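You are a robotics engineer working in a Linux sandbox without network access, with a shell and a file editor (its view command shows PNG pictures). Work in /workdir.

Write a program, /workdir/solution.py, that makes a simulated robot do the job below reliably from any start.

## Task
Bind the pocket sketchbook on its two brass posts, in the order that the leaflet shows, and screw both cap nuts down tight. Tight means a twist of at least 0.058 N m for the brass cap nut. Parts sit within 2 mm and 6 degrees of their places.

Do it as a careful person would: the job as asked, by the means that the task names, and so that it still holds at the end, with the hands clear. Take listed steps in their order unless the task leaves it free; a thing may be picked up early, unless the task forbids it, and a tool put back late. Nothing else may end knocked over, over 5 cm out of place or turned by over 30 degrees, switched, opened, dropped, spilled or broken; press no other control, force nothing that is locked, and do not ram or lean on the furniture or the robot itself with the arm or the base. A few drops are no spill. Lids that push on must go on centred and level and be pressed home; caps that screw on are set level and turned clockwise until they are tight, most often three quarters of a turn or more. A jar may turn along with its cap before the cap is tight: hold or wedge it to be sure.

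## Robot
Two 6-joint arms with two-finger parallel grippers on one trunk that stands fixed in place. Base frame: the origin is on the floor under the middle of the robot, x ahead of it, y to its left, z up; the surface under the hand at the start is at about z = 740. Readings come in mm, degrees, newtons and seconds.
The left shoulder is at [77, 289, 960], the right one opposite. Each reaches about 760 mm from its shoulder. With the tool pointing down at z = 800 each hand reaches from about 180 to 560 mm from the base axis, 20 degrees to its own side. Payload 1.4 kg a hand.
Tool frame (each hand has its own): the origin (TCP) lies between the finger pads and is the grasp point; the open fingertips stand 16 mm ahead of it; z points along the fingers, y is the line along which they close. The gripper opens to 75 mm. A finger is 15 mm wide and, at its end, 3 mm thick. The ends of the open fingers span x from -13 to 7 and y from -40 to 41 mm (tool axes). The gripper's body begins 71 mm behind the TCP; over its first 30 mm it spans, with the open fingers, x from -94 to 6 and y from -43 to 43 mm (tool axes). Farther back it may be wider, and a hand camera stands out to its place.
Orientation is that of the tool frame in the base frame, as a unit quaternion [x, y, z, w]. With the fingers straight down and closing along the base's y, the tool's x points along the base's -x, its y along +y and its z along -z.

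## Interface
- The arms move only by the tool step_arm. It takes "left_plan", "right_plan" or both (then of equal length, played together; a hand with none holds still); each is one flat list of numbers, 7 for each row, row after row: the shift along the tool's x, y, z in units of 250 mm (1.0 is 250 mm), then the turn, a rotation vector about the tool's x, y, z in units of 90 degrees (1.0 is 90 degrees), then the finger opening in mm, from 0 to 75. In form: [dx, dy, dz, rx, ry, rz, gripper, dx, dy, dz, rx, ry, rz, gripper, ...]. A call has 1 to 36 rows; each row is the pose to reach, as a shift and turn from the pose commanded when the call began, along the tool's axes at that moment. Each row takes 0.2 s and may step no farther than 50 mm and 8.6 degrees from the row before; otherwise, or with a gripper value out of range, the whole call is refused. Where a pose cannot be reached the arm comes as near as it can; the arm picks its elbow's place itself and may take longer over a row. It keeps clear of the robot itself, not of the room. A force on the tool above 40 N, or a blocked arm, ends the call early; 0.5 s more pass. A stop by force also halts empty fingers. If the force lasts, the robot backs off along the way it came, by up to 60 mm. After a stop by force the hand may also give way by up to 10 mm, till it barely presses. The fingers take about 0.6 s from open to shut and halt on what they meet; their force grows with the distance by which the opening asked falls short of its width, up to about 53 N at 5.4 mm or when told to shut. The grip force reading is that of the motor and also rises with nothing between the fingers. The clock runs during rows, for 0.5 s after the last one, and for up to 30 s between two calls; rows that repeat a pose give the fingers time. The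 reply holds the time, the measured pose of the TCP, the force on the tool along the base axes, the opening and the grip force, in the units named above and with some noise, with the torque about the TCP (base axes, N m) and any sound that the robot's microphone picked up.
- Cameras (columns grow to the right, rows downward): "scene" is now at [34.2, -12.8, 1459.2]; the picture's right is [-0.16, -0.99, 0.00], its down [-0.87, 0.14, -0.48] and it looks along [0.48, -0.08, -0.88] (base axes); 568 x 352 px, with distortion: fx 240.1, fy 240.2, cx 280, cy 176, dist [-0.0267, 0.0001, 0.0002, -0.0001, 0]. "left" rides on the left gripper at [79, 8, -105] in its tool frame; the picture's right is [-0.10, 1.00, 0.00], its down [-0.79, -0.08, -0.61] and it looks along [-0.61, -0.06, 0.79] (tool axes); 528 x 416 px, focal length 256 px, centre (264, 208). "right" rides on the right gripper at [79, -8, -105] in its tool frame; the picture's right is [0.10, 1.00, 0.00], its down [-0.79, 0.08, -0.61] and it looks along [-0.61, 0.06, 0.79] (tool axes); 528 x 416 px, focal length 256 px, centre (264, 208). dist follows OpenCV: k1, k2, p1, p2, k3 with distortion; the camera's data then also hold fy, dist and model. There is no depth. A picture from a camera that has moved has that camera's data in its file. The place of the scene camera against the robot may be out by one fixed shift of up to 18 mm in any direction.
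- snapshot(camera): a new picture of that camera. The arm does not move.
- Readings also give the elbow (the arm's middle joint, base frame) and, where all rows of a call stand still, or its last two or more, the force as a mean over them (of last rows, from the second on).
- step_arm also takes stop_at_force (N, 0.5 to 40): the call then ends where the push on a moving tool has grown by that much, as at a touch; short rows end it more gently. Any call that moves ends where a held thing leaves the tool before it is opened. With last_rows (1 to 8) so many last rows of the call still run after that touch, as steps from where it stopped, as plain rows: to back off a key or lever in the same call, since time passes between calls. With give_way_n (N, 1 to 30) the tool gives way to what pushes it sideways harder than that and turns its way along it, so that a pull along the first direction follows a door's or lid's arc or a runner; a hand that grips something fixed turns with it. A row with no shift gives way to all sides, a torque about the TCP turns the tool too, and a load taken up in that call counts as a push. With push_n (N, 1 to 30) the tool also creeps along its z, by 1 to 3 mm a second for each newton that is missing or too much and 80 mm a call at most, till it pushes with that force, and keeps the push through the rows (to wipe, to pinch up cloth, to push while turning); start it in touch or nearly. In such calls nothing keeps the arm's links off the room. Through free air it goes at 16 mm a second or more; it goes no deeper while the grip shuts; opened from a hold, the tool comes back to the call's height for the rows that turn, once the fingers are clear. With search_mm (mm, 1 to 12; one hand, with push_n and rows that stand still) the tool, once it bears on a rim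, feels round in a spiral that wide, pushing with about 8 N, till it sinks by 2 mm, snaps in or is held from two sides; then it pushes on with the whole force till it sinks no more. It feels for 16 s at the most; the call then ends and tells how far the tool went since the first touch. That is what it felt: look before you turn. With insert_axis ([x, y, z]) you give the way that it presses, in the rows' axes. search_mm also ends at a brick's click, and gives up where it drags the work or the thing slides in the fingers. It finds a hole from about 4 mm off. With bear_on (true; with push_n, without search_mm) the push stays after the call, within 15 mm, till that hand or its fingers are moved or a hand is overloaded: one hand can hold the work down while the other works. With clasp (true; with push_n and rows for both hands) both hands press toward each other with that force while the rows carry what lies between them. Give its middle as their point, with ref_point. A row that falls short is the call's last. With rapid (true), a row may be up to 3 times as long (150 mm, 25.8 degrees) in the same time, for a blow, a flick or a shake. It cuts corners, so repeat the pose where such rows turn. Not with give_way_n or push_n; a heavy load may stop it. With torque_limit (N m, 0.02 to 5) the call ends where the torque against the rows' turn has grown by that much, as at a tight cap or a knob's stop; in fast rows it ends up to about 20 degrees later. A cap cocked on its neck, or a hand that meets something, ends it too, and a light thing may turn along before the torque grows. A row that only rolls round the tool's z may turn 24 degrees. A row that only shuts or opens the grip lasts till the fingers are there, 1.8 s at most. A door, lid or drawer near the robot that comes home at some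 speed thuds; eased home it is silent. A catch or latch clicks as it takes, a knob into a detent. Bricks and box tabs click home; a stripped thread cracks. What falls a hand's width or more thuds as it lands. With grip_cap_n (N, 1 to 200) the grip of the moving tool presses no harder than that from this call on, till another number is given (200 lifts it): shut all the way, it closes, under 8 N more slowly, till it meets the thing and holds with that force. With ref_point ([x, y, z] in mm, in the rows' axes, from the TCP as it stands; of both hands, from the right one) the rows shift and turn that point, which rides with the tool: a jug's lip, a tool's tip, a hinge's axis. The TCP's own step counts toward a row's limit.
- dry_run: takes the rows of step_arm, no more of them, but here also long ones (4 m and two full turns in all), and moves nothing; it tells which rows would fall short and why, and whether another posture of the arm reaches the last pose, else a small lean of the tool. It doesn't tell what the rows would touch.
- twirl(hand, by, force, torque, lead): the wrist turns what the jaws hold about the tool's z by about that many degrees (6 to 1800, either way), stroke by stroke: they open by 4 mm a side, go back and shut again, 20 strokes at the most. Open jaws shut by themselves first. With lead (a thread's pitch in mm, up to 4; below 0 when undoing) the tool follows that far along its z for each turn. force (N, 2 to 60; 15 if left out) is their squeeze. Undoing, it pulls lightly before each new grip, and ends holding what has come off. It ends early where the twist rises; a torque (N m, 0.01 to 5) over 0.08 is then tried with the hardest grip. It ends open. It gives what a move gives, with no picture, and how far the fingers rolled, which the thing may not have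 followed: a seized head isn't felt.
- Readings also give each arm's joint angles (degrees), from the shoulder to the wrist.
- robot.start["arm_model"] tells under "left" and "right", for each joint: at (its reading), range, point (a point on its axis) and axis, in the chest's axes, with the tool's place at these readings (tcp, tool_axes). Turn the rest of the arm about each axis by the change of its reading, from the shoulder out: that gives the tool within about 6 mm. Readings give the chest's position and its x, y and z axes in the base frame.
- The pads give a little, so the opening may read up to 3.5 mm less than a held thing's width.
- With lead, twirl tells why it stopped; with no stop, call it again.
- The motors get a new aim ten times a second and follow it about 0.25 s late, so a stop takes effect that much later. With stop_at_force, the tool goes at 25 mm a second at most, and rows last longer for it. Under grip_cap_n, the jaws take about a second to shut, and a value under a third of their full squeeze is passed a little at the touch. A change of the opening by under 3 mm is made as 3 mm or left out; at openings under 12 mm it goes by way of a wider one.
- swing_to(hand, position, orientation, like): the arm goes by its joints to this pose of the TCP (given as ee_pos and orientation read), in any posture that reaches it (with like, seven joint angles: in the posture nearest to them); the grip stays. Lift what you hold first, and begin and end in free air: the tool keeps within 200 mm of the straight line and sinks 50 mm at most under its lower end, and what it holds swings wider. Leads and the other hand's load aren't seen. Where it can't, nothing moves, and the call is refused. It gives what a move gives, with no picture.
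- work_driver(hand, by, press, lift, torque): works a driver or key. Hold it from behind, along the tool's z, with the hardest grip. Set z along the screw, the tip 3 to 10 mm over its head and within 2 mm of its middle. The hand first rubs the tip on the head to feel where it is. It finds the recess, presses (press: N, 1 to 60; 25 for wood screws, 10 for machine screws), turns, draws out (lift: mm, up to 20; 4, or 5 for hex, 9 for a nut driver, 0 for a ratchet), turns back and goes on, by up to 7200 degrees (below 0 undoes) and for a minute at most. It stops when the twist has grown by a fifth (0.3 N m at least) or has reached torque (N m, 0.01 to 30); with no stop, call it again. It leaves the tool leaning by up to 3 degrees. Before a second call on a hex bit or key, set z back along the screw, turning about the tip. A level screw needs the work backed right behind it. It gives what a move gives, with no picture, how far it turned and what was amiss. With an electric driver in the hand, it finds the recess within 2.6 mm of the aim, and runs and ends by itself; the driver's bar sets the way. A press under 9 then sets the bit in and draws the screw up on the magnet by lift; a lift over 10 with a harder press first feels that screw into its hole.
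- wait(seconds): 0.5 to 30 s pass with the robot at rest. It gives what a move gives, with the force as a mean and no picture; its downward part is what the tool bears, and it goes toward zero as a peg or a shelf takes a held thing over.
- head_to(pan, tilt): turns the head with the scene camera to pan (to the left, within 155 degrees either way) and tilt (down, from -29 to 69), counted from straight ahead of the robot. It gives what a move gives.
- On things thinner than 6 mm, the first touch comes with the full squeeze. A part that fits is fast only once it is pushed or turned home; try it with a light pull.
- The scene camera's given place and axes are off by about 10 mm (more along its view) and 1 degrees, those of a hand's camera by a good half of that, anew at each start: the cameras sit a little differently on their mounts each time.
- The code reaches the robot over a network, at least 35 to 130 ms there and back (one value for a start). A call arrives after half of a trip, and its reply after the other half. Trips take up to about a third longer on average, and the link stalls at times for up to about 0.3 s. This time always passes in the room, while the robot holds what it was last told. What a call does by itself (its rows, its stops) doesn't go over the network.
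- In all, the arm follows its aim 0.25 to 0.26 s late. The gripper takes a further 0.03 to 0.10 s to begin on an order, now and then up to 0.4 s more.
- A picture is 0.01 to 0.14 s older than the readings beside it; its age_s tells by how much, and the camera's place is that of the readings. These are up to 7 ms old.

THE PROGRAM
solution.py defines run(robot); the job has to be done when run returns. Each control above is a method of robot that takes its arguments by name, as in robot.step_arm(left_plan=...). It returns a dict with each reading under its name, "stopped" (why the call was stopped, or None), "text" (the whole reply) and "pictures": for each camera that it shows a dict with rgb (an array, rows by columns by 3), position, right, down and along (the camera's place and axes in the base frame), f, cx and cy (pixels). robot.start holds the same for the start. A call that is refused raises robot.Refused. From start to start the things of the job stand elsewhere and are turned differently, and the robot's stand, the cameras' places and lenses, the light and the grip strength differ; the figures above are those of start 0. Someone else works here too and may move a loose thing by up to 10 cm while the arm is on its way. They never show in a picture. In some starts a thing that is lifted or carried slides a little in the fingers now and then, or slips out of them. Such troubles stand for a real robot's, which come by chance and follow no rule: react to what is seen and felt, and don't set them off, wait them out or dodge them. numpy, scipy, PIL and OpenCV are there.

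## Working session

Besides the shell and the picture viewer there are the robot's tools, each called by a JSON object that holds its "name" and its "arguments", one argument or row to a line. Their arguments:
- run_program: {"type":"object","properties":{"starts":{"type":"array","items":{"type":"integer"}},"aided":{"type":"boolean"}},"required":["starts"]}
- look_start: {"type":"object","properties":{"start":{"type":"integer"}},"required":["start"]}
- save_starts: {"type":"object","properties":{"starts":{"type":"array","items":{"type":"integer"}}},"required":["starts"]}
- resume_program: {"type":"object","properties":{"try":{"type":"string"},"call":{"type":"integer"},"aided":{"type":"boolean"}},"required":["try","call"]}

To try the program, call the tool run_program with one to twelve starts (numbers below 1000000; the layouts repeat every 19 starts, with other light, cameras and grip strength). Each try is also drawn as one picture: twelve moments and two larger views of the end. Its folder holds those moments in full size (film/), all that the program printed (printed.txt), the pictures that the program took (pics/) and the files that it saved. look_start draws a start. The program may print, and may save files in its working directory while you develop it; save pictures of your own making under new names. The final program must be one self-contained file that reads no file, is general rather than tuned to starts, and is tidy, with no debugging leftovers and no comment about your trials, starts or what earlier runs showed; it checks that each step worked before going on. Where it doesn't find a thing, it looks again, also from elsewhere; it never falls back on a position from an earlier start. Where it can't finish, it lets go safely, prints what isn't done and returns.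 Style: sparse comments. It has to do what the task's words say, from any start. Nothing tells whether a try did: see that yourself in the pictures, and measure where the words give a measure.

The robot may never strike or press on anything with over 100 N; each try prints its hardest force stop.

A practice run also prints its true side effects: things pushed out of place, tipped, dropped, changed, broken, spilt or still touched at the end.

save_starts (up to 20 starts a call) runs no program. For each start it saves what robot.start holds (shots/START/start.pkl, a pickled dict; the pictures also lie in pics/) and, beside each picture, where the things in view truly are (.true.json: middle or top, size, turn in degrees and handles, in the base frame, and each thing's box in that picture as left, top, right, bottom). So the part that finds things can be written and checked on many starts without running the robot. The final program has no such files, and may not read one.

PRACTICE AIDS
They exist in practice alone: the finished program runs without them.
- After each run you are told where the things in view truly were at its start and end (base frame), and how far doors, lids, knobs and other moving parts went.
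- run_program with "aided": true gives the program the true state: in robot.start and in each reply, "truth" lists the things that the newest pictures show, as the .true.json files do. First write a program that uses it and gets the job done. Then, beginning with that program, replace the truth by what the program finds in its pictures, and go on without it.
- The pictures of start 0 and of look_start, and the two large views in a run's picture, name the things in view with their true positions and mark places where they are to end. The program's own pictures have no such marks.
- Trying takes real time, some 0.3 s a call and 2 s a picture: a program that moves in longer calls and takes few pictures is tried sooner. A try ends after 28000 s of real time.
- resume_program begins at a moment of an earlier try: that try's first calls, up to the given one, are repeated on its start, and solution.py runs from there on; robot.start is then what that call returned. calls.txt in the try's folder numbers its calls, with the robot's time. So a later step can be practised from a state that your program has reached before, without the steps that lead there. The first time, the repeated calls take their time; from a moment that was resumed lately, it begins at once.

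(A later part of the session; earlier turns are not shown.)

{"name": "run_program", "arguments": {
  "starts": [114,115,116,117,118,119,120,121,122,123,124,125]
}}

```text
start 114: the program ran to its end; ended at 1481 s after 716 calls; force stops 0; side effects: none; picture: runs/050_start114/film.png
truly, at the start (base frame, mm): sketchbook back middle [506.0, -27.0, 762.0], turned 121.0 degrees; black page block middle [481.0, -415.0, 759.0], turned 0.0 degrees; orange divider middle [495.0, 270.0, 756.0], turned 2.0 degrees; kraft page block middle [487.0, 354.0, 759.0], turned 2.0 degrees; pink divider middle [486.0, -330.0, 756.0], turned 0.0 degrees; white page block middle [484.0, -245.0, 759.0], turned 180.0 degrees; painted cover middle [494.0, 185.0, 757.0], turned 2.0 degrees; brass cap nut middle [300.0, 167.0, 748.0], turned -88.0 degrees; brass cap nut middle [372.0, -216.0, 752.0], turned -91.0 degrees; cover board middle [461.0, 269.0, 747.0], turned -88.0 degrees; pages board middle [452.0, -330.0, 747.0], turned -90.0 degrees
truly, at the end (base frame, mm): sketchbook back middle [363.0, -51.0, 762.0], turned -100.0 degrees; black page block middle [363.0, -50.0, 748.0], turned -100.0 degrees; orange divider middle [362.0, -56.0, 753.0], turned -100.0 degrees; kraft page block middle [363.0, -50.0, 759.0], turned -100.0 degrees; pink divider middle [362.0, -56.0, 764.0], turned -100.0 degrees; white page block middle [363.0, -50.0, 770.0], turned -100.0 degrees; painted cover middle [363.0, -51.0, 776.0], turned -101.0 degrees; brass cap nut middle [392.0, 14.0, 784.0], turned -61.0 degrees; brass cap nut middle [358.0, 20.0, 784.0], turned -52.0 degrees; pages board middle [452.0, -330.0, 747.0], turned -90.0 degrees; cover board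 middle [461.0, 269.0, 747.0], turned -88.0 degrees
A nut is down on the cover and tight at 0.33 N m.
A nut is down on the cover and tight at 0.31 N m.
The sketchbook is bound.

start 115: the program ran to its end; ended at 1412 s after 704 calls; force stops 0; side effects: none; picture: runs/050_start115/film.png
truly, at the start (base frame, mm): sketchbook back middle [520.0, -113.0, 762.0], turned 154.0 degrees; black page block middle [481.0, -465.0, 759.0], turned 0.0 degrees; orange divider middle [498.0, 201.0, 756.0], turned 5.0 degrees; kraft page block middle [485.0, 285.0, 759.0], turned 5.0 degrees; pink divider middle [486.0, -380.0, 756.0], turned 0.0 degrees; white page block middle [484.0, -295.0, 759.0], turned 180.0 degrees; painted cover middle [502.0, 116.0, 757.0], turned 5.0 degrees; brass cap nut middle [296.0, 160.0, 746.0], turned -167.0 degrees; brass cap nut middle [403.0, -242.0, 746.0], turned -95.0 degrees; cover board middle [464.0, 198.0, 747.0], turned -85.0 degrees; pages board middle [452.0, -380.0, 747.0], turned -90.0 degrees
truly, at the end (base frame, mm): sketchbook back middle [345.0, -67.0, 762.0], turned -100.0 degrees; black page block middle [346.0, -65.0, 748.0], turned -100.0 degrees; orange divider middle [345.0, -70.0, 753.0], turned -100.0 degrees; kraft page block middle [346.0, -65.0, 759.0], turned -100.0 degrees; pink divider middle [345.0, -70.0, 764.0], turned -100.0 degrees; white page block middle [345.0, -65.0, 770.0], turned -100.0 degrees; painted cover middle [345.0, -66.0, 776.0], turned -100.0 degrees; brass cap nut middle [374.0, -2.0, 784.0], turned 56.0 degrees; brass cap nut middle [341.0, 4.0, 783.0], turned 124.0 degrees; pages board middle [452.0, -380.0, 747.0], turned -90.0 degrees; cover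 board middle [464.0, 198.0, 747.0], turned -85.0 degrees
A nut is down on the cover and tight at 0.33 N m.
A nut is down on the cover and tight at 0.29 N m.
The sketchbook is bound.

start 116: the program ran to its end; ended at 1253 s after 626 calls; force stops 0; side effects: none; picture: runs/050_start116/film.png
truly, at the start (base frame, mm): sketchbook back middle [397.0, 15.0, 762.0], turned 14.0 degrees; black page block middle [481.0, -365.0, 759.0], turned 0.0 degrees; orange divider middle [481.0, 310.0, 756.0], turned 9.0 degrees; kraft page block middle [462.0, 393.0, 759.0], turned 9.0 degrees; pink divider middle [486.0, -280.0, 756.0], turned 0.0 degrees; white page block middle [484.0, -195.0, 759.0], turned 180.0 degrees; painted cover middle [491.0, 226.0, 757.0], turned 9.0 degrees; brass cap nut middle [370.0, 283.0, 752.0], turned 169.0 degrees; brass cap nut middle [352.0, -369.0, 752.0], turned -145.0 degrees; pages board middle [452.0, -280.0, 747.0], turned -90.0 degrees; cover board middle [448.0, 305.0, 747.0], turned -81.0 degrees
truly, at the end (base frame, mm): sketchbook back middle [330.0, 45.0, 762.0], turned 102.0 degrees; black page block middle [331.0, 43.0, 748.0], turned 102.0 degrees; orange divider middle [329.0, 49.0, 753.0], turned 102.0 degrees; kraft page block middle [331.0, 44.0, 759.0], turned 102.0 degrees; pink divider middle [330.0, 49.0, 764.0], turned 102.0 degrees; white page block middle [331.0, 44.0, 770.0], turned 102.0 degrees; painted cover middle [330.0, 44.0, 776.0], turned 102.0 degrees; brass cap nut middle [328.0, -26.0, 784.0], turned -103.0 degrees; brass cap nut middle [361.0, -19.0, 784.0], turned 156.0 degrees; cover board middle [448.0, 305.0, 747.0], turned -81.0 degrees; pages board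 middle [452.0, -280.0, 747.0], turned -90.0 degrees
A nut is down on the cover and tight at 0.37 N m.
A nut is down on the cover and tight at 0.35 N m.
The sketchbook is bound.

start 117: the program ran to its end; ended at 1354 s after 683 calls; force stops 0; side effects: none; picture: runs/050_start117/film.png
truly, at the start (base frame, mm): sketchbook back middle [354.0, 16.0, 762.0], turned -97.0 degrees; black page block middle [381.0, -415.0, 759.0], turned 0.0 degrees; orange divider middle [410.0, 274.0, 756.0], turned -3.0 degrees; kraft page block middle [409.0, 359.0, 759.0], turned -3.0 degrees; pink divider middle [386.0, -330.0, 756.0], turned 0.0 degrees; white page block middle [384.0, -245.0, 759.0], turned 180.0 degrees; painted cover middle [401.0, 189.0, 757.0], turned -3.0 degrees; brass cap nut middle [225.0, 163.0, 752.0], turned 101.0 degrees; brass cap nut middle [245.0, -250.0, 752.0], turned -121.0 degrees; pages board middle [352.0, -330.0, 747.0], turned -90.0 degrees; cover board middle [376.0, 275.0, 747.0], turned -93.0 degrees; binding leaflet middle [681.0, 42.0, 873.0], turned -86.0 degrees
truly, at the end (base frame, mm): sketchbook back middle [330.0, -60.0, 762.0], turned -100.0 degrees; black page block middle [329.0, -58.0, 748.0], turned -100.0 degrees; orange divider middle [329.0, -64.0, 753.0], turned -101.0 degrees; kraft page block middle [330.0, -58.0, 759.0], turned -100.0 degrees; pink divider middle [328.0, -63.0, 764.0], turned -100.0 degrees; white page block middle [329.0, -57.0, 770.0], turned -100.0 degrees; painted cover middle [329.0, -59.0, 776.0], turned -100.0 degrees; brass cap nut middle [358.0, 5.0, 784.0], turned 34.0 degrees; brass cap nut middle [325.0, 11.0, 784.0], turned -132.0 degrees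; pages board middle [352.0, -330.0, 747.0], turned -90.0 degrees; cover board middle [376.0, 276.0, 747.0], turned -93.0 degrees
A nut is down on the cover and tight at 0.35 N m.
A nut is down on the cover and tight at 0.35 N m.
The sketchbook is bound.

start 118: the program ran to its end; ended at 1436 s after 709 calls; force stops 0; side effects: none; picture: runs/050_start118/film.png
truly, at the start (base frame, mm): sketchbook back middle [476.0, 36.0, 762.0], turned 174.0 degrees; black page block middle [431.0, -365.0, 759.0], turned 0.0 degrees; orange divider middle [452.0, 285.0, 756.0], turned 8.0 degrees; kraft page block middle [435.0, 368.0, 759.0], turned 8.0 degrees; pink divider middle [436.0, -280.0, 756.0], turned 0.0 degrees; white page block middle [434.0, -195.0, 759.0], turned 180.0 degrees; painted cover middle [459.0, 200.0, 757.0], turned 8.0 degrees; brass cap nut middle [311.0, 159.0, 752.0], turned -22.0 degrees; brass cap nut middle [318.0, -376.0, 752.0], turned -60.0 degrees; cover board middle [418.0, 280.0, 747.0], turned -82.0 degrees; pages board middle [402.0, -280.0, 747.0], turned -90.0 degrees; binding leaflet middle [747.0, 45.0, 873.0], turned -87.0 degrees
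truly, at the end (base frame, mm): sketchbook back middle [329.0, -27.0, 762.0], turned -112.0 degrees; black page block middle [329.0, -26.0, 748.0], turned -112.0 degrees; orange divider middle [327.0, -31.0, 753.0], turned -112.0 degrees; kraft page block middle [329.0, -26.0, 759.0], turned -112.0 degrees; pink divider middle [327.0, -31.0, 764.0], turned -112.0 degrees; white page block middle [329.0, -26.0, 770.0], turned -112.0 degrees; painted cover middle [329.0, -27.0, 776.0], turned -112.0 degrees; brass cap nut middle [370.0, 30.0, 784.0], turned -145.0 degrees; brass cap nut middle [338.0, 43.0, 783.0], turned -170.0 degrees; pages board middle [402.0, -280.0, 747.0], turned -90.0 degrees; cover board middle [418.0, 280.0, 747.0], turned -82.0 degrees
A nut is down on the cover and tight at 0.33 N m.
A nut is down on the cover and tight at 0.37 N m.
The sketchbook is bound.

start 119: the program ran to its end; ended at 1330 s after 674 calls; force stops 0; side effects: none; picture: runs/050_start119/film.png
truly, at the start (base frame, mm): sketchbook back middle [430.0, 43.0, 762.0], turned 55.0 degrees; black page block middle [381.0, -365.0, 759.0], turned 0.0 degrees; orange divider middle [398.0, 320.0, 756.0], turned 2.0 degrees; kraft page block middle [389.0, 404.0, 759.0], turned 2.0 degrees; pink divider middle [386.0, -280.0, 756.0], turned 0.0 degrees; white page block middle [384.0, -195.0, 759.0], turned 180.0 degrees; painted cover middle [397.0, 234.0, 757.0], turned 2.0 degrees; brass cap nut middle [292.0, 366.0, 752.0], turned 4.0 degrees; brass cap nut middle [271.0, -242.0, 752.0], turned 124.0 degrees; pages board middle [352.0, -280.0, 747.0], turned -90.0 degrees; cover board middle [364.0, 318.0, 747.0], turned -88.0 degrees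; binding leaflet middle [674.0, 63.0, 873.0], turned -84.0 degrees
truly, at the end (base frame, mm): sketchbook back middle [332.0, -53.0, 762.0], turned -109.0 degrees; black page block middle [332.0, -51.0, 748.0], turned -109.0 degrees; orange divider middle [331.0, -56.0, 753.0], turned -109.0 degrees; kraft page block middle [332.0, -51.0, 759.0], turned -109.0 degrees; pink divider middle [330.0, -57.0, 764.0], turned -109.0 degrees; white page block middle [332.0, -51.0, 770.0], turned -110.0 degrees; painted cover middle [332.0, -52.0, 776.0], turned -110.0 degrees; brass cap nut middle [371.0, 6.0, 784.0], turned -136.0 degrees; brass cap nut middle [339.0, 18.0, 784.0], turned 90.0 degrees; cover board middle [364.0, 318.0, 747.0], turned -88.0 degrees; pages board middle [352.0, -280.0, 747.0], turned -90.0 degrees
A nut is down on the cover and tight at 0.34 N m.
A nut is down on the cover and tight at 0.39 N m.
The sketchbook is bound.

start 120: the program ran to its end; ended at 1520 s after 772 calls; force stops 0; side effects: none; picture: runs/050_start120/film.png
truly, at the start (base frame, mm): sketchbook back middle [530.0, 15.0, 762.0], turned -122.0 degrees; black page block middle [531.0, -365.0, 759.0], turned 0.0 degrees; orange divider middle [511.0, 292.0, 756.0], turned 0.0 degrees; kraft page block middle [506.0, 377.0, 759.0], turned 0.0 degrees; pink divider middle [536.0, -280.0, 756.0], turned 0.0 degrees; white page block middle [534.0, -195.0, 759.0], turned -180.0 degrees; painted cover middle [506.0, 207.0, 757.0], turned 0.0 degrees; brass cap nut middle [397.0, 342.0, 752.0], turned 98.0 degrees; brass cap nut middle [414.0, -148.0, 749.0], turned 148.0 degrees; cover board middle [477.0, 293.0, 747.0], turned -90.0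 degrees; pages board middle [502.0, -280.0, 747.0], turned -90.0 degrees
truly, at the end (base frame, mm): sketchbook back middle [378.0, -42.0, 762.0], turned -99.0 degrees; black page block middle [378.0, -40.0, 748.0], turned -99.0 degrees; orange divider middle [378.0, -45.0, 753.0], turned -99.0 degrees; kraft page block middle [379.0, -40.0, 759.0], turned -99.0 degrees; pink divider middle [378.0, -45.0, 764.0], turned -99.0 degrees; white page block middle [379.0, -40.0, 770.0], turned -99.0 degrees; painted cover middle [378.0, -41.0, 776.0], turned -99.0 degrees; brass cap nut middle [406.0, 24.0, 783.0], turned -50.0 degrees; brass cap nut middle [372.0, 29.0, 783.0], turned -45.0 degrees; cover board middle [477.0, 293.0, 747.0], turned -90.0 degrees; pages board middle [503.0, -280.0, 747.0], turned -90.0 degrees
Taking a new look, as the right arm was stopped: stopped in row 4 (right hand): the held thing left the tool; the commanded pose is now the measured one.
A nut is down on the cover and tight at 0.32 N m.
A nut is down on the cover and tight at 0.31 N m.
The sketchbook is bound.

start 121: the program ran to its end; ended at 1342 s after 663 calls; force stops 0; side effects: none; picture: runs/050_start121/film.png
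truly, at the start (base frame, mm): sketchbook back middle [484.0, 18.0, 762.0], turned -40.0 degrees; black page block middle [431.0, -365.0, 759.0], turned 0.0 degrees; orange divider middle [425.0, 306.0, 756.0], turned -5.0 degrees; kraft page block middle [427.0, 391.0, 759.0], turned -5.0 degrees; pink divider middle [436.0, -280.0, 756.0], turned 0.0 degrees; white page block middle [434.0, -195.0, 759.0], turned 180.0 degrees; painted cover middle [414.0, 222.0, 757.0], turned -5.0 degrees; brass cap nut middle [310.0, 209.0, 752.0], turned -125.0 degrees; brass cap nut middle [296.0, -283.0, 752.0], turned 34.0 degrees; cover board middle [391.0, 309.0, 747.0], turned -95.0 degrees; pages board middle [402.0, -280.0, 747.0], turned -90.0 degrees
truly, at the end (base frame, mm): sketchbook back middle [324.0, -38.0, 762.0], turned -116.0 degrees; black page block middle [324.0, -37.0, 748.0], turned -116.0 degrees; orange divider middle [322.0, -42.0, 753.0], turned -116.0 degrees; kraft page block middle [324.0, -37.0, 759.0], turned -116.0 degrees; pink divider middle [322.0, -41.0, 764.0], turned -116.0 degrees; white page block middle [324.0, -37.0, 770.0], turned -116.0 degrees; painted cover middle [324.0, -38.0, 776.0], turned -116.0 degrees; brass cap nut middle [369.0, 16.0, 783.0], turned 114.0 degrees; brass cap nut middle [339.0, 31.0, 783.0], turned -103.0 degrees; cover board middle [391.0, 309.0, 747.0], turned -95.0 degrees; pages board middle [402.0, -280.0, 747.0], turned -90.0 degrees
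A nut is down on the cover and tight at 0.32 N m.
A nut is down on the cover and tight at 0.31 N m.
The sketchbook is bound.

start 122: the program ran to its end; ended at 1505 s after 692 calls; force stops 0; side effects: none; picture: runs/050_start122/film.png
truly, at the start (base frame, mm): sketchbook back middle [524.0, 37.0, 762.0], turned 24.0 degrees; black page block middle [531.0, -365.0, 759.0], turned 0.0 degrees; orange divider middle [521.0, 306.0, 756.0], turned -2.0 degrees; kraft page block middle [519.0, 391.0, 759.0], turned -2.0 degrees; pink divider middle [536.0, -280.0, 756.0], turned 0.0 degrees; white page block middle [534.0, -195.0, 759.0], turned 180.0 degrees; painted cover middle [514.0, 221.0, 757.0], turned -2.0 degrees; brass cap nut middle [408.0, 250.0, 752.0], turned -15.0 degrees; brass cap nut middle [534.0, -474.0, 746.0], turned 126.0 degrees; cover board middle [487.0, 307.0, 747.0], turned -92.0 degrees; pages board middle [502.0, -280.0, 747.0], turned -90.0 degrees
truly, at the end (base frame, mm): sketchbook back middle [382.0, -4.0, 762.0], turned -92.0 degrees; black page block middle [382.0, -3.0, 748.0], turned -92.0 degrees; orange divider middle [382.0, -7.0, 753.0], turned -92.0 degrees; kraft page block middle [383.0, -2.0, 759.0], turned -92.0 degrees; pink divider middle [382.0, -7.0, 764.0], turned -92.0 degrees; white page block middle [382.0, -2.0, 770.0], turned -92.0 degrees; painted cover middle [382.0, -3.0, 776.0], turned -92.0 degrees; brass cap nut middle [402.0, 64.0, 784.0], turned -102.0 degrees; brass cap nut middle [368.0, 66.0, 784.0], turned 129.0 degrees; cover board middle [487.0, 307.0, 747.0], turned -92.0 degrees; pages board middle [502.0, -280.0, 747.0], turned -90.0 degrees
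A nut is down on the cover and tight at 0.32 N m.
A nut is down on the cover and tight at 0.26 N m.
The sketchbook is bound.

start 123: the program ran to its end; ended at 1315 s after 658 calls; force stops 0; side effects: none; picture: runs/050_start123/film.png
truly, at the start (base frame, mm): sketchbook back middle [469.0, 50.0, 762.0], turned 15.0 degrees; black page block middle [431.0, -315.0, 759.0], turned 0.0 degrees; orange divider middle [445.0, 365.0, 756.0], turned -2.0 degrees; kraft page block middle [443.0, 450.0, 759.0], turned -2.0 degrees; pink divider middle [436.0, -230.0, 756.0], turned 0.0 degrees; white page block middle [434.0, -145.0, 759.0], turned -180.0 degrees; painted cover middle [438.0, 281.0, 757.0], turned -2.0 degrees; brass cap nut middle [281.0, 200.0, 746.0], turned -50.0 degrees; brass cap nut middle [305.0, -387.0, 746.0], turned 127.0 degrees; pages board middle [402.0, -230.0, 747.0], turned -90.0 degrees; cover board middle [411.0, 367.0, 747.0], turned -92.0 degrees; binding leaflet middle [735.0, 118.0, 873.0], turned -99.0 degrees
truly, at the end (base frame, mm): sketchbook back middle [324.0, 65.0, 762.0], turned 99.0 degrees; black page block middle [324.0, 64.0, 748.0], turned 99.0 degrees; orange divider middle [323.0, 69.0, 753.0], turned 99.0 degrees; kraft page block middle [324.0, 64.0, 759.0], turned 99.0 degrees; pink divider middle [323.0, 69.0, 764.0], turned 99.0 degrees; white page block middle [324.0, 63.0, 770.0], turned 99.0 degrees; painted cover middle [323.0, 65.0, 776.0], turned 99.0 degrees; brass cap nut middle [317.0, -5.0, 784.0], turned 105.0 degrees; brass cap nut middle [351.0, 0.0, 784.0], turned 64.0 degrees; cover board middle [411.0, 367.0, 747.0], turned -92.0 degrees; pages board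 middle [402.0, -230.0, 747.0], turned -90.0 degrees
A nut is down on the cover and tight at 0.31 N m.
A nut is down on the cover and tight at 0.27 N m.
The sketchbook is bound.

start 124: the program ran to its end; ended at 1333 s after 671 calls; force stops 0; side effects: none; picture: runs/050_start124/film.png
truly, at the start (base frame, mm): sketchbook back middle [366.0, 22.0, 762.0], turned -31.0 degrees; black page block middle [381.0, -365.0, 759.0], turned 0.0 degrees; orange divider middle [417.0, 282.0, 756.0], turned -2.0 degrees; kraft page block middle [415.0, 367.0, 759.0], turned -2.0 degrees; pink divider middle [386.0, -280.0, 756.0], turned 0.0 degrees; white page block middle [384.0, -195.0, 759.0], turned 180.0 degrees; painted cover middle [409.0, 197.0, 757.0], turned -2.0 degrees; brass cap nut middle [225.0, 266.0, 749.0], turned 144.0 degrees; brass cap nut middle [256.0, -357.0, 752.0], turned -33.0 degrees; pages board middle [352.0, -280.0, 747.0], turned -90.0 degrees; cover board middle [383.0, 283.0, 747.0], turned -92.0 degrees; binding leaflet middle [682.0, 26.0, 873.0], turned -98.0 degrees
truly, at the end (base frame, mm): sketchbook back middle [315.0, 36.0, 762.0], turned 107.0 degrees; black page block middle [316.0, 34.0, 748.0], turned 107.0 degrees; orange divider middle [314.0, 40.0, 753.0], turned 107.0 degrees; kraft page block middle [315.0, 34.0, 759.0], turned 107.0 degrees; pink divider middle [314.0, 40.0, 764.0], turned 107.0 degrees; white page block middle [315.0, 34.0, 770.0], turned 107.0 degrees; painted cover middle [315.0, 36.0, 776.0], turned 107.0 degrees; brass cap nut middle [318.0, -35.0, 784.0], turned -87.0 degrees; brass cap nut middle [351.0, -25.0, 783.0], turned 180.0 degrees; pages board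 middle [352.0, -280.0, 747.0], turned -90.0 degrees; cover board middle [383.0, 283.0, 747.0], turned -92.0 degrees
A nut is down on the cover and tight at 0.38 N m.
A nut is down on the cover and tight at 0.38 N m.
The sketchbook is bound.

start 125: the program ran to its end; ended at 1555 s after 762 calls; force stops 0; side effects: none; picture: runs/050_start125/film.png
truly, at the start (base frame, mm): sketchbook back middle [430.0, 48.0, 762.0], turned 151.0 degrees; black page block middle [481.0, -365.0, 759.0], turned 0.0 degrees; orange divider middle [483.0, 287.0, 756.0], turned 0.0 degrees; kraft page block middle [476.0, 372.0, 759.0], turned 0.0 degrees; pink divider middle [486.0, -280.0, 756.0], turned 0.0 degrees; white page block middle [484.0, -195.0, 759.0], turned 180.0 degrees; painted cover middle [479.0, 202.0, 757.0], turned 0.0 degrees; brass cap nut middle [326.0, 333.0, 752.0], turned -39.0 degrees; brass cap nut middle [499.0, -448.0, 746.0], turned -39.0 degrees; cover board middle [449.0, 287.0, 747.0], turned -90.0 degrees; pages board middle [452.0, -280.0, 747.0], turned -90.0 degrees; binding leaflet middle [747.0, 53.0, 873.0], turned -87.0 degrees
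truly, at the end (base frame, mm): sketchbook back middle [334.0, 70.0, 762.0], turned 96.0 degrees; black page block middle [334.0, 68.0, 748.0], turned 96.0 degrees; orange divider middle [334.0, 74.0, 753.0], turned 96.0 degrees; kraft page block middle [334.0, 68.0, 759.0], turned 96.0 degrees; pink divider middle [334.0, 74.0, 764.0], turned 96.0 degrees; white page block middle [334.0, 68.0, 770.0], turned 96.0 degrees; painted cover middle [333.0, 70.0, 776.0], turned 96.0 degrees; brass cap nut middle [324.0, 0.0, 784.0], turned -1.0 degrees; brass cap nut middle [358.0, 3.0, 784.0], turned 179.0 degrees; pages board middle [452.0, -280.0, 747.0], turned -90.0 degrees; cover board middle [449.0, 287.0, 747.0], turned -90.0 degrees
Taking a new look, as the right arm was stopped: stopped in row 9 (right hand): the held thing left the tool; the commanded pose is now the measured one.
Taking a new look, as the right arm was stopped: stopped in row 5 (right hand): the held thing left the tool; the commanded pose is now the measured one.
Taking a new look, as the right arm was stopped: stopped in row 7 (right hand): the held thing left the tool; the commanded pose is now the measured one.
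A nut is down on the cover and tight at 0.36 N m.
A nut is down on the cover and tight at 0.30 N m.
The sketchbook is bound.
```

View /workdir/runs/050_start125/film.png

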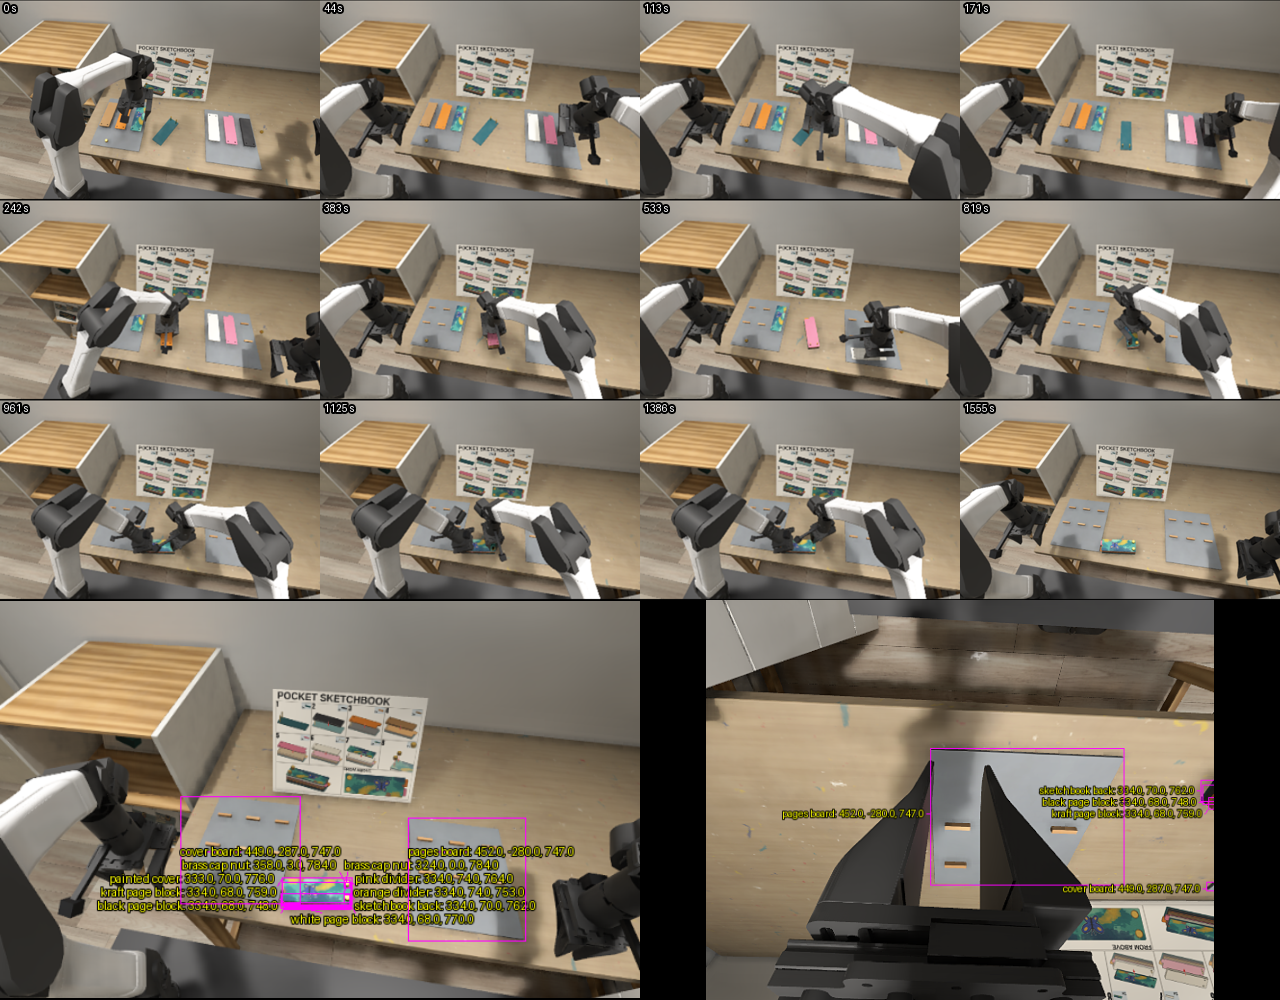

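```bash
cd /workdir; ls runs/050_start125 runs/050_start125/film; grep -n -i "left the tool\|thud\|crack" runs/050_start*/calls.txt | cut -c1-220 | head -20; head -c 600 runs/050_start125/calls.txt
```

```text
runs/050_start125:
calls.txt
film
film.png
pics
printed.txt
solution.py

runs/050_start125/film:
00_0s.png
01_44s.png
02_113s.png
03_171s.png
04_242s.png
05_383s.png
06_533s.png
07_819s.png
08_961s.png
09_1125s.png
10_1386s.png
11_1555s.png
1 3.6 s step_arm
2 6.2 s step_arm
3 8.3 s step_arm
4 8.4 s snapshot
5 8.7 s snapshot
6 12.9 s step_arm
7 12.9 s snapshot
8 18.5 s step_arm
9 18.6 s snapshot
10 22.8 s step_arm
11 22.8 s snapshot
12 29.2 s step_arm
13 33.4 s step_arm
14 33.5 s snapshot
15 33.7 s snapshot
16 38.1 s step_arm
17 38.2 s snapshot
18 43.9 s step_arm
19 44.0 s snapshot
20 48.4 s step_arm
21 48.4 s snapshot
22 58.5 s step_arm
23 58.5 s snapshot
24 60.4 s step_arm
25 60.5 s snapshot
26 62.3 s step_arm
27 64.5 s step_arm
28 66.5 s step_arm
29 69.3 s step_arm
30 70.3 s step_arm
31 72.8 s step_arm
32 79.4 s step_arm
33 81.
```

{"name": "run_program", "arguments": {
  "starts": [126,127,128,129,130,131,132,133,139,141,143,146]
}}

```text
start 126: the program ran to its end; ended at 1549 s after 761 calls; force stops 0; side effects: none; picture: runs/051_start126/film.png
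truly, at the start (base frame, mm): sketchbook back middle [565.0, -42.0, 762.0], turned 144.0 degrees; black page block middle [581.0, -415.0, 759.0], turned 0.0 degrees; orange divider middle [563.0, 255.0, 756.0], turned -2.0 degrees; kraft page block middle [561.0, 341.0, 759.0], turned -2.0 degrees; pink divider middle [586.0, -330.0, 756.0], turned 0.0 degrees; white page block middle [584.0, -245.0, 759.0], turned -180.0 degrees; painted cover middle [556.0, 171.0, 757.0], turned -2.0 degrees; brass cap nut middle [395.0, 213.0, 752.0], turned 97.0 degrees; brass cap nut middle [522.0, -176.0, 746.0], turned 169.0 degrees; cover board middle [529.0, 257.0, 747.0], turned -92.0 degrees; pages board middle [552.0, -330.0, 747.0], turned -90.0 degrees
truly, at the end (base frame, mm): sketchbook back middle [396.0, -2.0, 762.0], turned -89.0 degrees; black page block middle [395.0, 0.0, 748.0], turned -89.0 degrees; orange divider middle [396.0, -5.0, 753.0], turned -89.0 degrees; kraft page block middle [395.0, 0.0, 759.0], turned -89.0 degrees; pink divider middle [395.0, -5.0, 764.0], turned -89.0 degrees; white page block middle [395.0, 0.0, 770.0], turned -89.0 degrees; painted cover middle [396.0, -1.0, 776.0], turned -89.0 degrees; brass cap nut middle [411.0, 68.0, 784.0], turned -23.0 degrees; brass cap nut middle [377.0, 67.0, 784.0], turned 63.0 degrees; cover board middle [529.0, 257.0, 747.0], turned -92.0 degrees; pages board middle [552.0, -330.0, 747.0], turned -90.0 degrees
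Taking a new look, as the fingers missed the painted cover.
A nut is down on the cover and tight at 0.35 N m.
A nut is down on the cover and tight at 0.34 N m.
The sketchbook is bound.

start 127: the program ran to its end; ended at 1580 s after 752 calls; force stops 0; side effects: none; picture: runs/051_start127/film.png
truly, at the start (base frame, mm): sketchbook back middle [455.0, -66.0, 762.0], turned 16.0 degrees; black page block middle [531.0, -365.0, 759.0], turned 0.0 degrees; orange divider middle [532.0, 301.0, 756.0], turned 12.0 degrees; kraft page block middle [509.0, 383.0, 759.0], turned 12.0 degrees; pink divider middle [536.0, -280.0, 756.0], turned 0.0 degrees; white page block middle [534.0, -195.0, 759.0], turned 180.0 degrees; painted cover middle [545.0, 217.0, 757.0], turned 12.0 degrees; brass cap nut middle [406.0, 164.0, 752.0], turned -98.0 degrees; pages board middle [502.0, -280.0, 747.0], turned -90.0 degrees; cover board middle [499.0, 294.0, 747.0], turned -78.0 degrees
truly, at the end (base frame, mm): sketchbook back middle [370.0, -44.0, 762.0], turned -87.0 degrees; black page block middle [370.0, -42.0, 748.0], turned -87.0 degrees; orange divider middle [371.0, -48.0, 753.0], turned -87.0 degrees; kraft page block middle [370.0, -42.0, 759.0], turned -87.0 degrees; pink divider middle [370.0, -48.0, 764.0], turned -87.0 degrees; white page block middle [370.0, -42.0, 770.0], turned -87.0 degrees; painted cover middle [370.0, -44.0, 776.0], turned -87.0 degrees; brass cap nut middle [384.0, 26.0, 784.0], turned 178.0 degrees; brass cap nut middle [350.0, 24.0, 784.0], turned -119.0 degrees; pages board middle [502.0, -280.0, 747.0], turned -90.0 degrees; cover board middle [499.0, 294.0, 747.0], turned -78.0 degrees
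Taking a new look, as the right arm was stopped: stopped in row 5 (right hand): the held thing left the tool; the commanded pose is now the measured one.
A nut is down on the cover and tight at 0.28 N m.
A nut is down on the cover and tight at 0.35 N m.
The sketchbook is bound.

start 128: the program ran to its end; ended at 1303 s after 658 calls; force stops 0; side effects: none; picture: runs/051_start128/film.png
truly, at the start (base frame, mm): sketchbook back middle [423.0, 17.0, 762.0], turned -42.0 degrees; black page block middle [431.0, -365.0, 759.0], turned 0.0 degrees; orange divider middle [425.0, 283.0, 756.0], turned -9.0 degrees; kraft page block middle [433.0, 368.0, 759.0], turned -9.0 degrees; pink divider middle [436.0, -280.0, 756.0], turned 0.0 degrees; white page block middle [434.0, -195.0, 759.0], turned 180.0 degrees; painted cover middle [408.0, 200.0, 757.0], turned -9.0 degrees; brass cap nut middle [302.0, 272.0, 752.0], turned -144.0 degrees; brass cap nut middle [352.0, -121.0, 746.0], turned -26.0 degrees; cover board middle [392.0, 288.0, 747.0], turned -99.0 degrees; pages board middle [402.0, -280.0, 747.0], turned -90.0 degrees; binding leaflet middle [693.0, 22.0, 873.0], turned -90.0 degrees
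truly, at the end (base frame, mm): sketchbook back middle [327.0, 63.0, 762.0], turned 100.0 degrees; black page block middle [328.0, 61.0, 748.0], turned 100.0 degrees; orange divider middle [327.0, 66.0, 753.0], turned 100.0 degrees; kraft page block middle [328.0, 61.0, 759.0], turned 100.0 degrees; pink divider middle [327.0, 66.0, 764.0], turned 100.0 degrees; white page block middle [328.0, 61.0, 770.0], turned 100.0 degrees; painted cover middle [327.0, 62.0, 776.0], turned 100.0 degrees; brass cap nut middle [322.0, -8.0, 784.0], turned -89.0 degrees; brass cap nut middle [356.0, -2.0, 783.0], turned 114.0 degrees; cover board middle [392.0, 288.0, 747.0], turned -99.0 degrees; pages board middle [402.0, -280.0, 747.0], turned -90.0 degrees
A nut is down on the cover and tight at 0.31 N m.
A nut is down on the cover and tight at 0.31 N m.
The sketchbook is bound.

start 129: the program ran to its end; ended at 1568 s after 763 calls; force stops 0; side effects: none; picture: runs/051_start129/film.png
truly, at the start (base frame, mm): sketchbook back middle [503.0, -104.0, 762.0], turned 46.0 degrees; black page block middle [531.0, -465.0, 759.0], turned 0.0 degrees; orange divider middle [536.0, 187.0, 756.0], turned -9.0 degrees; kraft page block middle [544.0, 272.0, 759.0], turned -9.0 degrees; pink divider middle [536.0, -380.0, 756.0], turned 0.0 degrees; white page block middle [534.0, -295.0, 759.0], turned 180.0 degrees; painted cover middle [518.0, 104.0, 757.0], turned -9.0 degrees; brass cap nut middle [427.0, 307.0, 752.0], turned 88.0 degrees; brass cap nut middle [552.0, -232.0, 746.0], turned -48.0 degrees; pages board middle [502.0, -380.0, 747.0], turned -90.0 degrees; cover board middle [502.0, 192.0, 747.0], turned -99.0 degrees
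truly, at the end (base frame, mm): sketchbook back middle [367.0, -35.0, 762.0], turned -90.0 degrees; black page block middle [367.0, -34.0, 748.0], turned -90.0 degrees; orange divider middle [367.0, -39.0, 753.0], turned -90.0 degrees; kraft page block middle [367.0, -34.0, 759.0], turned -90.0 degrees; pink divider middle [367.0, -39.0, 764.0], turned -90.0 degrees; white page block middle [367.0, -34.0, 770.0], turned -90.0 degrees; painted cover middle [367.0, -35.0, 776.0], turned -90.0 degrees; brass cap nut middle [384.0, 34.0, 784.0], turned -40.0 degrees; brass cap nut middle [350.0, 34.0, 783.0], turned 113.0 degrees; pages board middle [502.0, -380.0, 747.0], turned -90.0 degrees; cover board middle [502.0, 192.0, 747.0], turned -99.0 degrees
Taking a new look, as the right arm was stopped: stopped in row 8 (right hand): the held thing left the tool; the commanded pose is now the measured one.
Taking a new look, as the black page block is not where it was.
Taking a new look, as the black page block is not where it was.
A nut is down on the cover and tight at 0.35 N m.
A nut is down on the cover and tight at 0.34 N m.
The sketchbook is bound.

start 130: the program ran to its end; ended at 1606 s after 805 calls; force stops 0; side effects: none; picture: runs/051_start130/film.png
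truly, at the start (base frame, mm): sketchbook back middle [548.0, -117.0, 762.0], turned 131.0 degrees; black page block middle [531.0, -465.0, 759.0], turned 0.0 degrees; orange divider middle [550.0, 184.0, 756.0], turned 2.0 degrees; kraft page block middle [543.0, 269.0, 759.0], turned 2.0 degrees; pink divider middle [536.0, -380.0, 756.0], turned 0.0 degrees; white page block middle [534.0, -295.0, 759.0], turned 180.0 degrees; painted cover middle [549.0, 99.0, 757.0], turned 2.0 degrees; brass cap nut middle [393.0, 141.0, 752.0], turned -39.0 degrees; brass cap nut middle [529.0, -222.0, 746.0], turned 89.0 degrees; pages board middle [502.0, -380.0, 747.0], turned -90.0 degrees; cover board middle [516.0, 184.0, 747.0], turned -88.0 degrees
truly, at the end (base frame, mm): sketchbook back middle [387.0, -30.0, 762.0], turned -88.0 degrees; black page block middle [387.0, -29.0, 748.0], turned -87.0 degrees; orange divider middle [387.0, -34.0, 753.0], turned -87.0 degrees; kraft page block middle [387.0, -29.0, 759.0], turned -88.0 degrees; pink divider middle [387.0, -34.0, 764.0], turned -88.0 degrees; white page block middle [387.0, -28.0, 770.0], turned -88.0 degrees; painted cover middle [387.0, -30.0, 776.0], turned -88.0 degrees; brass cap nut middle [402.0, 40.0, 784.0], turned -59.0 degrees; brass cap nut middle [368.0, 39.0, 784.0], turned 108.0 degrees; pages board middle [502.0, -380.0, 747.0], turned -90.0 degrees; cover board middle [517.0, 184.0, 747.0], turned -89.0 degrees
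Taking a new look, as the left arm was stopped: stopped in row 4 (left hand): the held thing left the tool; the commanded pose is now the measured one.
Taking a new look, as the right arm was stopped: stopped in row 6 (right hand): the held thing left the tool; the commanded pose is now the measured one.
A nut is down on the cover and tight at 0.32 N m.
A nut is down on the cover and tight at 0.32 N m.
The sketchbook is bound.

start 131: the program ran to its end; ended at 1355 s after 659 calls; force stops 0; side effects: none; picture: runs/051_start131/film.png
truly, at the start (base frame, mm): sketchbook back middle [434.0, -45.0, 762.0], turned -112.0 degrees; black page block middle [431.0, -465.0, 759.0], turned 0.0 degrees; orange divider middle [451.0, 188.0, 756.0], turned -2.0 degrees; kraft page block middle [449.0, 274.0, 759.0], turned -2.0 degrees; pink divider middle [436.0, -380.0, 756.0], turned 0.0 degrees; white page block middle [434.0, -295.0, 759.0], turned 180.0 degrees; painted cover middle [444.0, 104.0, 757.0], turned -2.0 degrees; brass cap nut middle [325.0, 94.0, 752.0], turned 46.0 degrees; brass cap nut middle [331.0, -283.0, 752.0], turned -55.0 degrees; cover board middle [417.0, 190.0, 747.0], turned -92.0 degrees; pages board middle [402.0, -380.0, 747.0], turned -90.0 degrees
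truly, at the end (base frame, mm): sketchbook back middle [349.0, -84.0, 762.0], turned -99.0 degrees; black page block middle [349.0, -82.0, 748.0], turned -99.0 degrees; orange divider middle [348.0, -87.0, 753.0], turned -99.0 degrees; kraft page block middle [348.0, -82.0, 759.0], turned -99.0 degrees; pink divider middle [348.0, -87.0, 764.0], turned -99.0 degrees; white page block middle [349.0, -82.0, 770.0], turned -99.0 degrees; painted cover middle [349.0, -83.0, 776.0], turned -99.0 degrees; brass cap nut middle [376.0, -18.0, 784.0], turned -34.0 degrees; brass cap nut middle [343.0, -13.0, 784.0], turned -23.0 degrees; pages board middle [402.0, -380.0, 747.0], turned -90.0 degrees; cover board middle [417.0, 190.0, 747.0], turned -92.0 degrees
A nut is down on the cover and tight at 0.37 N m.
A nut is down on the cover and tight at 0.33 N m.
The sketchbook is bound.

start 132: the program ran to its end; ended at 1326 s after 653 calls; force stops 0; side effects: none; picture: runs/051_start132/film.png
truly, at the start (base frame, mm): sketchbook back middle [356.0, -98.0, 762.0], turned 161.0 degrees; black page block middle [431.0, -465.0, 759.0], turned 0.0 degrees; orange divider middle [421.0, 189.0, 756.0], turned -5.0 degrees; kraft page block middle [423.0, 274.0, 759.0], turned -5.0 degrees; pink divider middle [436.0, -380.0, 756.0], turned 0.0 degrees; white page block middle [434.0, -295.0, 759.0], turned 180.0 degrees; painted cover middle [410.0, 104.0, 757.0], turned -5.0 degrees; brass cap nut middle [301.0, 266.0, 752.0], turned 27.0 degrees; brass cap nut middle [314.0, -440.0, 752.0], turned -133.0 degrees; pages board middle [402.0, -380.0, 747.0], turned -90.0 degrees; cover board middle [387.0, 192.0, 747.0], turned -95.0 degrees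; binding leaflet middle [691.0, -67.0, 873.0], turned -91.0 degrees
truly, at the end (base frame, mm): sketchbook back middle [330.0, -77.0, 762.0], turned -101.0 degrees; black page block middle [329.0, -76.0, 748.0], turned -101.0 degrees; orange divider middle [328.0, -81.0, 753.0], turned -101.0 degrees; kraft page block middle [329.0, -76.0, 759.0], turned -101.0 degrees; pink divider middle [328.0, -82.0, 764.0], turned -101.0 degrees; white page block middle [329.0, -76.0, 770.0], turned -101.0 degrees; painted cover middle [330.0, -77.0, 776.0], turned -101.0 degrees; brass cap nut middle [359.0, -13.0, 784.0], turned -80.0 degrees; brass cap nut middle [326.0, -6.0, 784.0], turned -23.0 degrees; pages board middle [402.0, -380.0, 747.0], turned -90.0 degrees; cover board middle [387.0, 192.0, 747.0], turned -95.0 degrees
A nut is down on the cover and tight at 0.38 N m.
A nut is down on the cover and tight at 0.31 N m.
The sketchbook is bound.

start 133: the program ran to its end; ended at 1576 s after 759 calls; force stops 0; side effects: none; picture: runs/051_start133/film.png
truly, at the start (base frame, mm): sketchbook back middle [506.0, -27.0, 762.0], turned 121.0 degrees; black page block middle [481.0, -415.0, 759.0], turned 0.0 degrees; orange divider middle [495.0, 270.0, 756.0], turned 2.0 degrees; kraft page block middle [487.0, 354.0, 759.0], turned 2.0 degrees; pink divider middle [486.0, -330.0, 756.0], turned 0.0 degrees; white page block middle [484.0, -245.0, 759.0], turned 180.0 degrees; painted cover middle [494.0, 185.0, 757.0], turned 2.0 degrees; brass cap nut middle [300.0, 167.0, 748.0], turned -88.0 degrees; brass cap nut middle [372.0, -216.0, 752.0], turned -91.0 degrees; cover board middle [461.0, 269.0, 747.0], turned -88.0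 degrees; pages board middle [452.0, -330.0, 747.0], turned -90.0 degrees
truly, at the end (base frame, mm): sketchbook back middle [346.0, -66.0, 762.0], turned -100.0 degrees; black page block middle [346.0, -65.0, 748.0], turned -99.0 degrees; orange divider middle [346.0, -71.0, 753.0], turned -99.0 degrees; kraft page block middle [346.0, -65.0, 759.0], turned -99.0 degrees; pink divider middle [345.0, -70.0, 764.0], turned -99.0 degrees; white page block middle [347.0, -65.0, 770.0], turned -99.0 degrees; painted cover middle [346.0, -66.0, 776.0], turned -99.0 degrees; brass cap nut middle [375.0, -1.0, 784.0], turned 103.0 degrees; brass cap nut middle [341.0, 5.0, 783.0], turned 133.0 degrees; pages board middle [452.0, -330.0, 747.0], turned -90.0 degrees; cover board middle [461.0, 269.0, 747.0], turned -88.0 degrees
A nut is down on the cover and tight at 0.34 N m.
A nut is down on the cover and tight at 0.35 N m.
The sketchbook is bound.

start 139: the program ran to its end; ended at 1464 s after 758 calls; force stops 0; side effects: none; picture: runs/051_start139/film.png
truly, at the start (base frame, mm): sketchbook back middle [530.0, 15.0, 762.0], turned -122.0 degrees; black page block middle [531.0, -365.0, 759.0], turned 0.0 degrees; orange divider middle [511.0, 292.0, 756.0], turned 0.0 degrees; kraft page block middle [506.0, 377.0, 759.0], turned 0.0 degrees; pink divider middle [536.0, -280.0, 756.0], turned 0.0 degrees; white page block middle [534.0, -195.0, 759.0], turned -180.0 degrees; painted cover middle [506.0, 207.0, 757.0], turned 0.0 degrees; brass cap nut middle [397.0, 342.0, 752.0], turned 98.0 degrees; brass cap nut middle [414.0, -149.0, 749.0], turned 148.0 degrees; cover board middle [477.0, 292.0, 747.0], turned -90.0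 degrees; pages board middle [502.0, -280.0, 747.0], turned -90.0 degrees
truly, at the end (base frame, mm): sketchbook back middle [372.0, 40.0, 762.0], turned 90.0 degrees; black page block middle [371.0, 39.0, 748.0], turned 91.0 degrees; orange divider middle [372.0, 45.0, 753.0], turned 91.0 degrees; kraft page block middle [372.0, 38.0, 759.0], turned 90.0 degrees; pink divider middle [372.0, 44.0, 764.0], turned 90.0 degrees; white page block middle [372.0, 38.0, 770.0], turned 90.0 degrees; painted cover middle [372.0, 40.0, 776.0], turned 90.0 degrees; brass cap nut middle [355.0, -29.0, 784.0], turned -180.0 degrees; brass cap nut middle [389.0, -29.0, 784.0], turned -115.0 degrees; cover board middle [477.0, 292.0, 747.0], turned -90.0 degrees; pages board middle [502.0, -280.0, 747.0], turned -90.0 degrees
A nut is down on the cover and tight at 0.33 N m.
A nut is down on the cover and tight at 0.34 N m.
The sketchbook is bound.

start 141: the program ran to its end; ended at 1360 s after 665 calls; force stops 0; side effects: none; picture: runs/051_start141/film.png
truly, at the start (base frame, mm): sketchbook back middle [524.0, 37.0, 762.0], turned 24.0 degrees; black page block middle [531.0, -365.0, 759.0], turned 0.0 degrees; orange divider middle [521.0, 306.0, 756.0], turned -2.0 degrees; kraft page block middle [519.0, 391.0, 759.0], turned -2.0 degrees; pink divider middle [536.0, -280.0, 756.0], turned 0.0 degrees; white page block middle [534.0, -195.0, 759.0], turned 180.0 degrees; painted cover middle [514.0, 221.0, 757.0], turned -2.0 degrees; brass cap nut middle [408.0, 250.0, 752.0], turned -15.0 degrees; brass cap nut middle [534.0, -474.0, 746.0], turned 126.0 degrees; cover board middle [487.0, 307.0, 747.0], turned -92.0 degrees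; pages board middle [502.0, -280.0, 747.0], turned -90.0 degrees
truly, at the end (base frame, mm): sketchbook back middle [383.0, -4.0, 762.0], turned -90.0 degrees; black page block middle [383.0, -3.0, 748.0], turned -90.0 degrees; orange divider middle [384.0, -8.0, 753.0], turned -90.0 degrees; kraft page block middle [383.0, -3.0, 759.0], turned -90.0 degrees; pink divider middle [383.0, -9.0, 764.0], turned -90.0 degrees; white page block middle [383.0, -2.0, 770.0], turned -90.0 degrees; painted cover middle [383.0, -4.0, 776.0], turned -90.0 degrees; brass cap nut middle [401.0, 65.0, 784.0], turned -87.0 degrees; brass cap nut middle [367.0, 65.0, 784.0], turned 128.0 degrees; cover board middle [487.0, 307.0, 747.0], turned -92.0 degrees; pages board middle [502.0, -280.0, 747.0], turned -90.0 degrees
A nut is down on the cover and tight at 0.37 N m.
A nut is down on the cover and tight at 0.32 N m.
The sketchbook is bound.

start 143: the program ran to its end; ended at 1489 s after 716 calls; force stops 0; side effects: none; picture: runs/051_start143/film.png
truly, at the start (base frame, mm): sketchbook back middle [366.0, 22.0, 762.0], turned -31.0 degrees; black page block middle [381.0, -365.0, 759.0], turned 0.0 degrees; orange divider middle [417.0, 282.0, 756.0], turned -2.0 degrees; kraft page block middle [415.0, 367.0, 759.0], turned -2.0 degrees; pink divider middle [386.0, -280.0, 756.0], turned 0.0 degrees; white page block middle [384.0, -195.0, 759.0], turned 180.0 degrees; painted cover middle [409.0, 197.0, 757.0], turned -2.0 degrees; brass cap nut middle [225.0, 266.0, 749.0], turned 144.0 degrees; brass cap nut middle [256.0, -357.0, 752.0], turned -33.0 degrees; pages board middle [352.0, -280.0, 747.0], turned -90.0 degrees; cover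 board middle [383.0, 283.0, 747.0], turned -92.0 degrees; binding leaflet middle [682.0, 26.0, 873.0], turned -98.0 degrees
truly, at the end (base frame, mm): sketchbook back middle [308.0, 32.0, 762.0], turned 106.0 degrees; black page block middle [309.0, 30.0, 748.0], turned 106.0 degrees; orange divider middle [307.0, 35.0, 753.0], turned 106.0 degrees; kraft page block middle [308.0, 30.0, 759.0], turned 106.0 degrees; pink divider middle [308.0, 36.0, 764.0], turned 106.0 degrees; white page block middle [309.0, 30.0, 770.0], turned 106.0 degrees; painted cover middle [308.0, 32.0, 776.0], turned 106.0 degrees; brass cap nut middle [311.0, -39.0, 784.0], turned -76.0 degrees; brass cap nut middle [344.0, -30.0, 784.0], turned -70.0 degrees; pages board middle [352.0, -280.0, 747.0], turned -90.0 degrees; cover board middle [383.0, 283.0, 747.0], turned -92.0 degrees
Taking a new look, as the right arm was stopped: stopped in row 7 (right hand): the held thing left the tool; the commanded pose is now the measured one.
A nut is down on the cover and tight at 0.35 N m.
A nut is down on the cover and tight at 0.41 N m.
The sketchbook is bound.

start 146: the program ran to its end; ended at 1343 s after 657 calls; force stops 0; side effects: none; picture: runs/051_start146/film.png
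truly, at the start (base frame, mm): sketchbook back middle [455.0, -66.0, 762.0], turned 16.0 degrees; black page block middle [531.0, -365.0, 759.0], turned 0.0 degrees; orange divider middle [532.0, 301.0, 756.0], turned 12.0 degrees; kraft page block middle [509.0, 383.0, 759.0], turned 12.0 degrees; pink divider middle [536.0, -280.0, 756.0], turned 0.0 degrees; white page block middle [534.0, -195.0, 759.0], turned 180.0 degrees; painted cover middle [545.0, 217.0, 757.0], turned 12.0 degrees; brass cap nut middle [406.0, 164.0, 752.0], turned -98.0 degrees; brass cap nut middle [571.0, -438.0, 746.0], turned -101.0 degrees; pages board middle [502.0, -280.0, 747.0], turned -90.0 degrees; cover board middle [499.0, 294.0, 747.0], turned -78.0 degrees
truly, at the end (base frame, mm): sketchbook back middle [368.0, -46.0, 762.0], turned -90.0 degrees; black page block middle [368.0, -45.0, 748.0], turned -90.0 degrees; orange divider middle [368.0, -50.0, 753.0], turned -90.0 degrees; kraft page block middle [368.0, -45.0, 759.0], turned -90.0 degrees; pink divider middle [368.0, -51.0, 764.0], turned -90.0 degrees; white page block middle [367.0, -44.0, 770.0], turned -91.0 degrees; painted cover middle [368.0, -46.0, 776.0], turned -91.0 degrees; brass cap nut middle [386.0, 23.0, 784.0], turned -149.0 degrees; brass cap nut middle [352.0, 23.0, 784.0], turned -110.0 degrees; pages board middle [502.0, -280.0, 747.0], turned -90.0 degrees; cover board middle [499.0, 294.0, 747.0], turned -78.0 degrees
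A nut is down on the cover and tight at 0.37 N m.
A nut is down on the cover and tight at 0.33 N m.
The sketchbook is bound.
```

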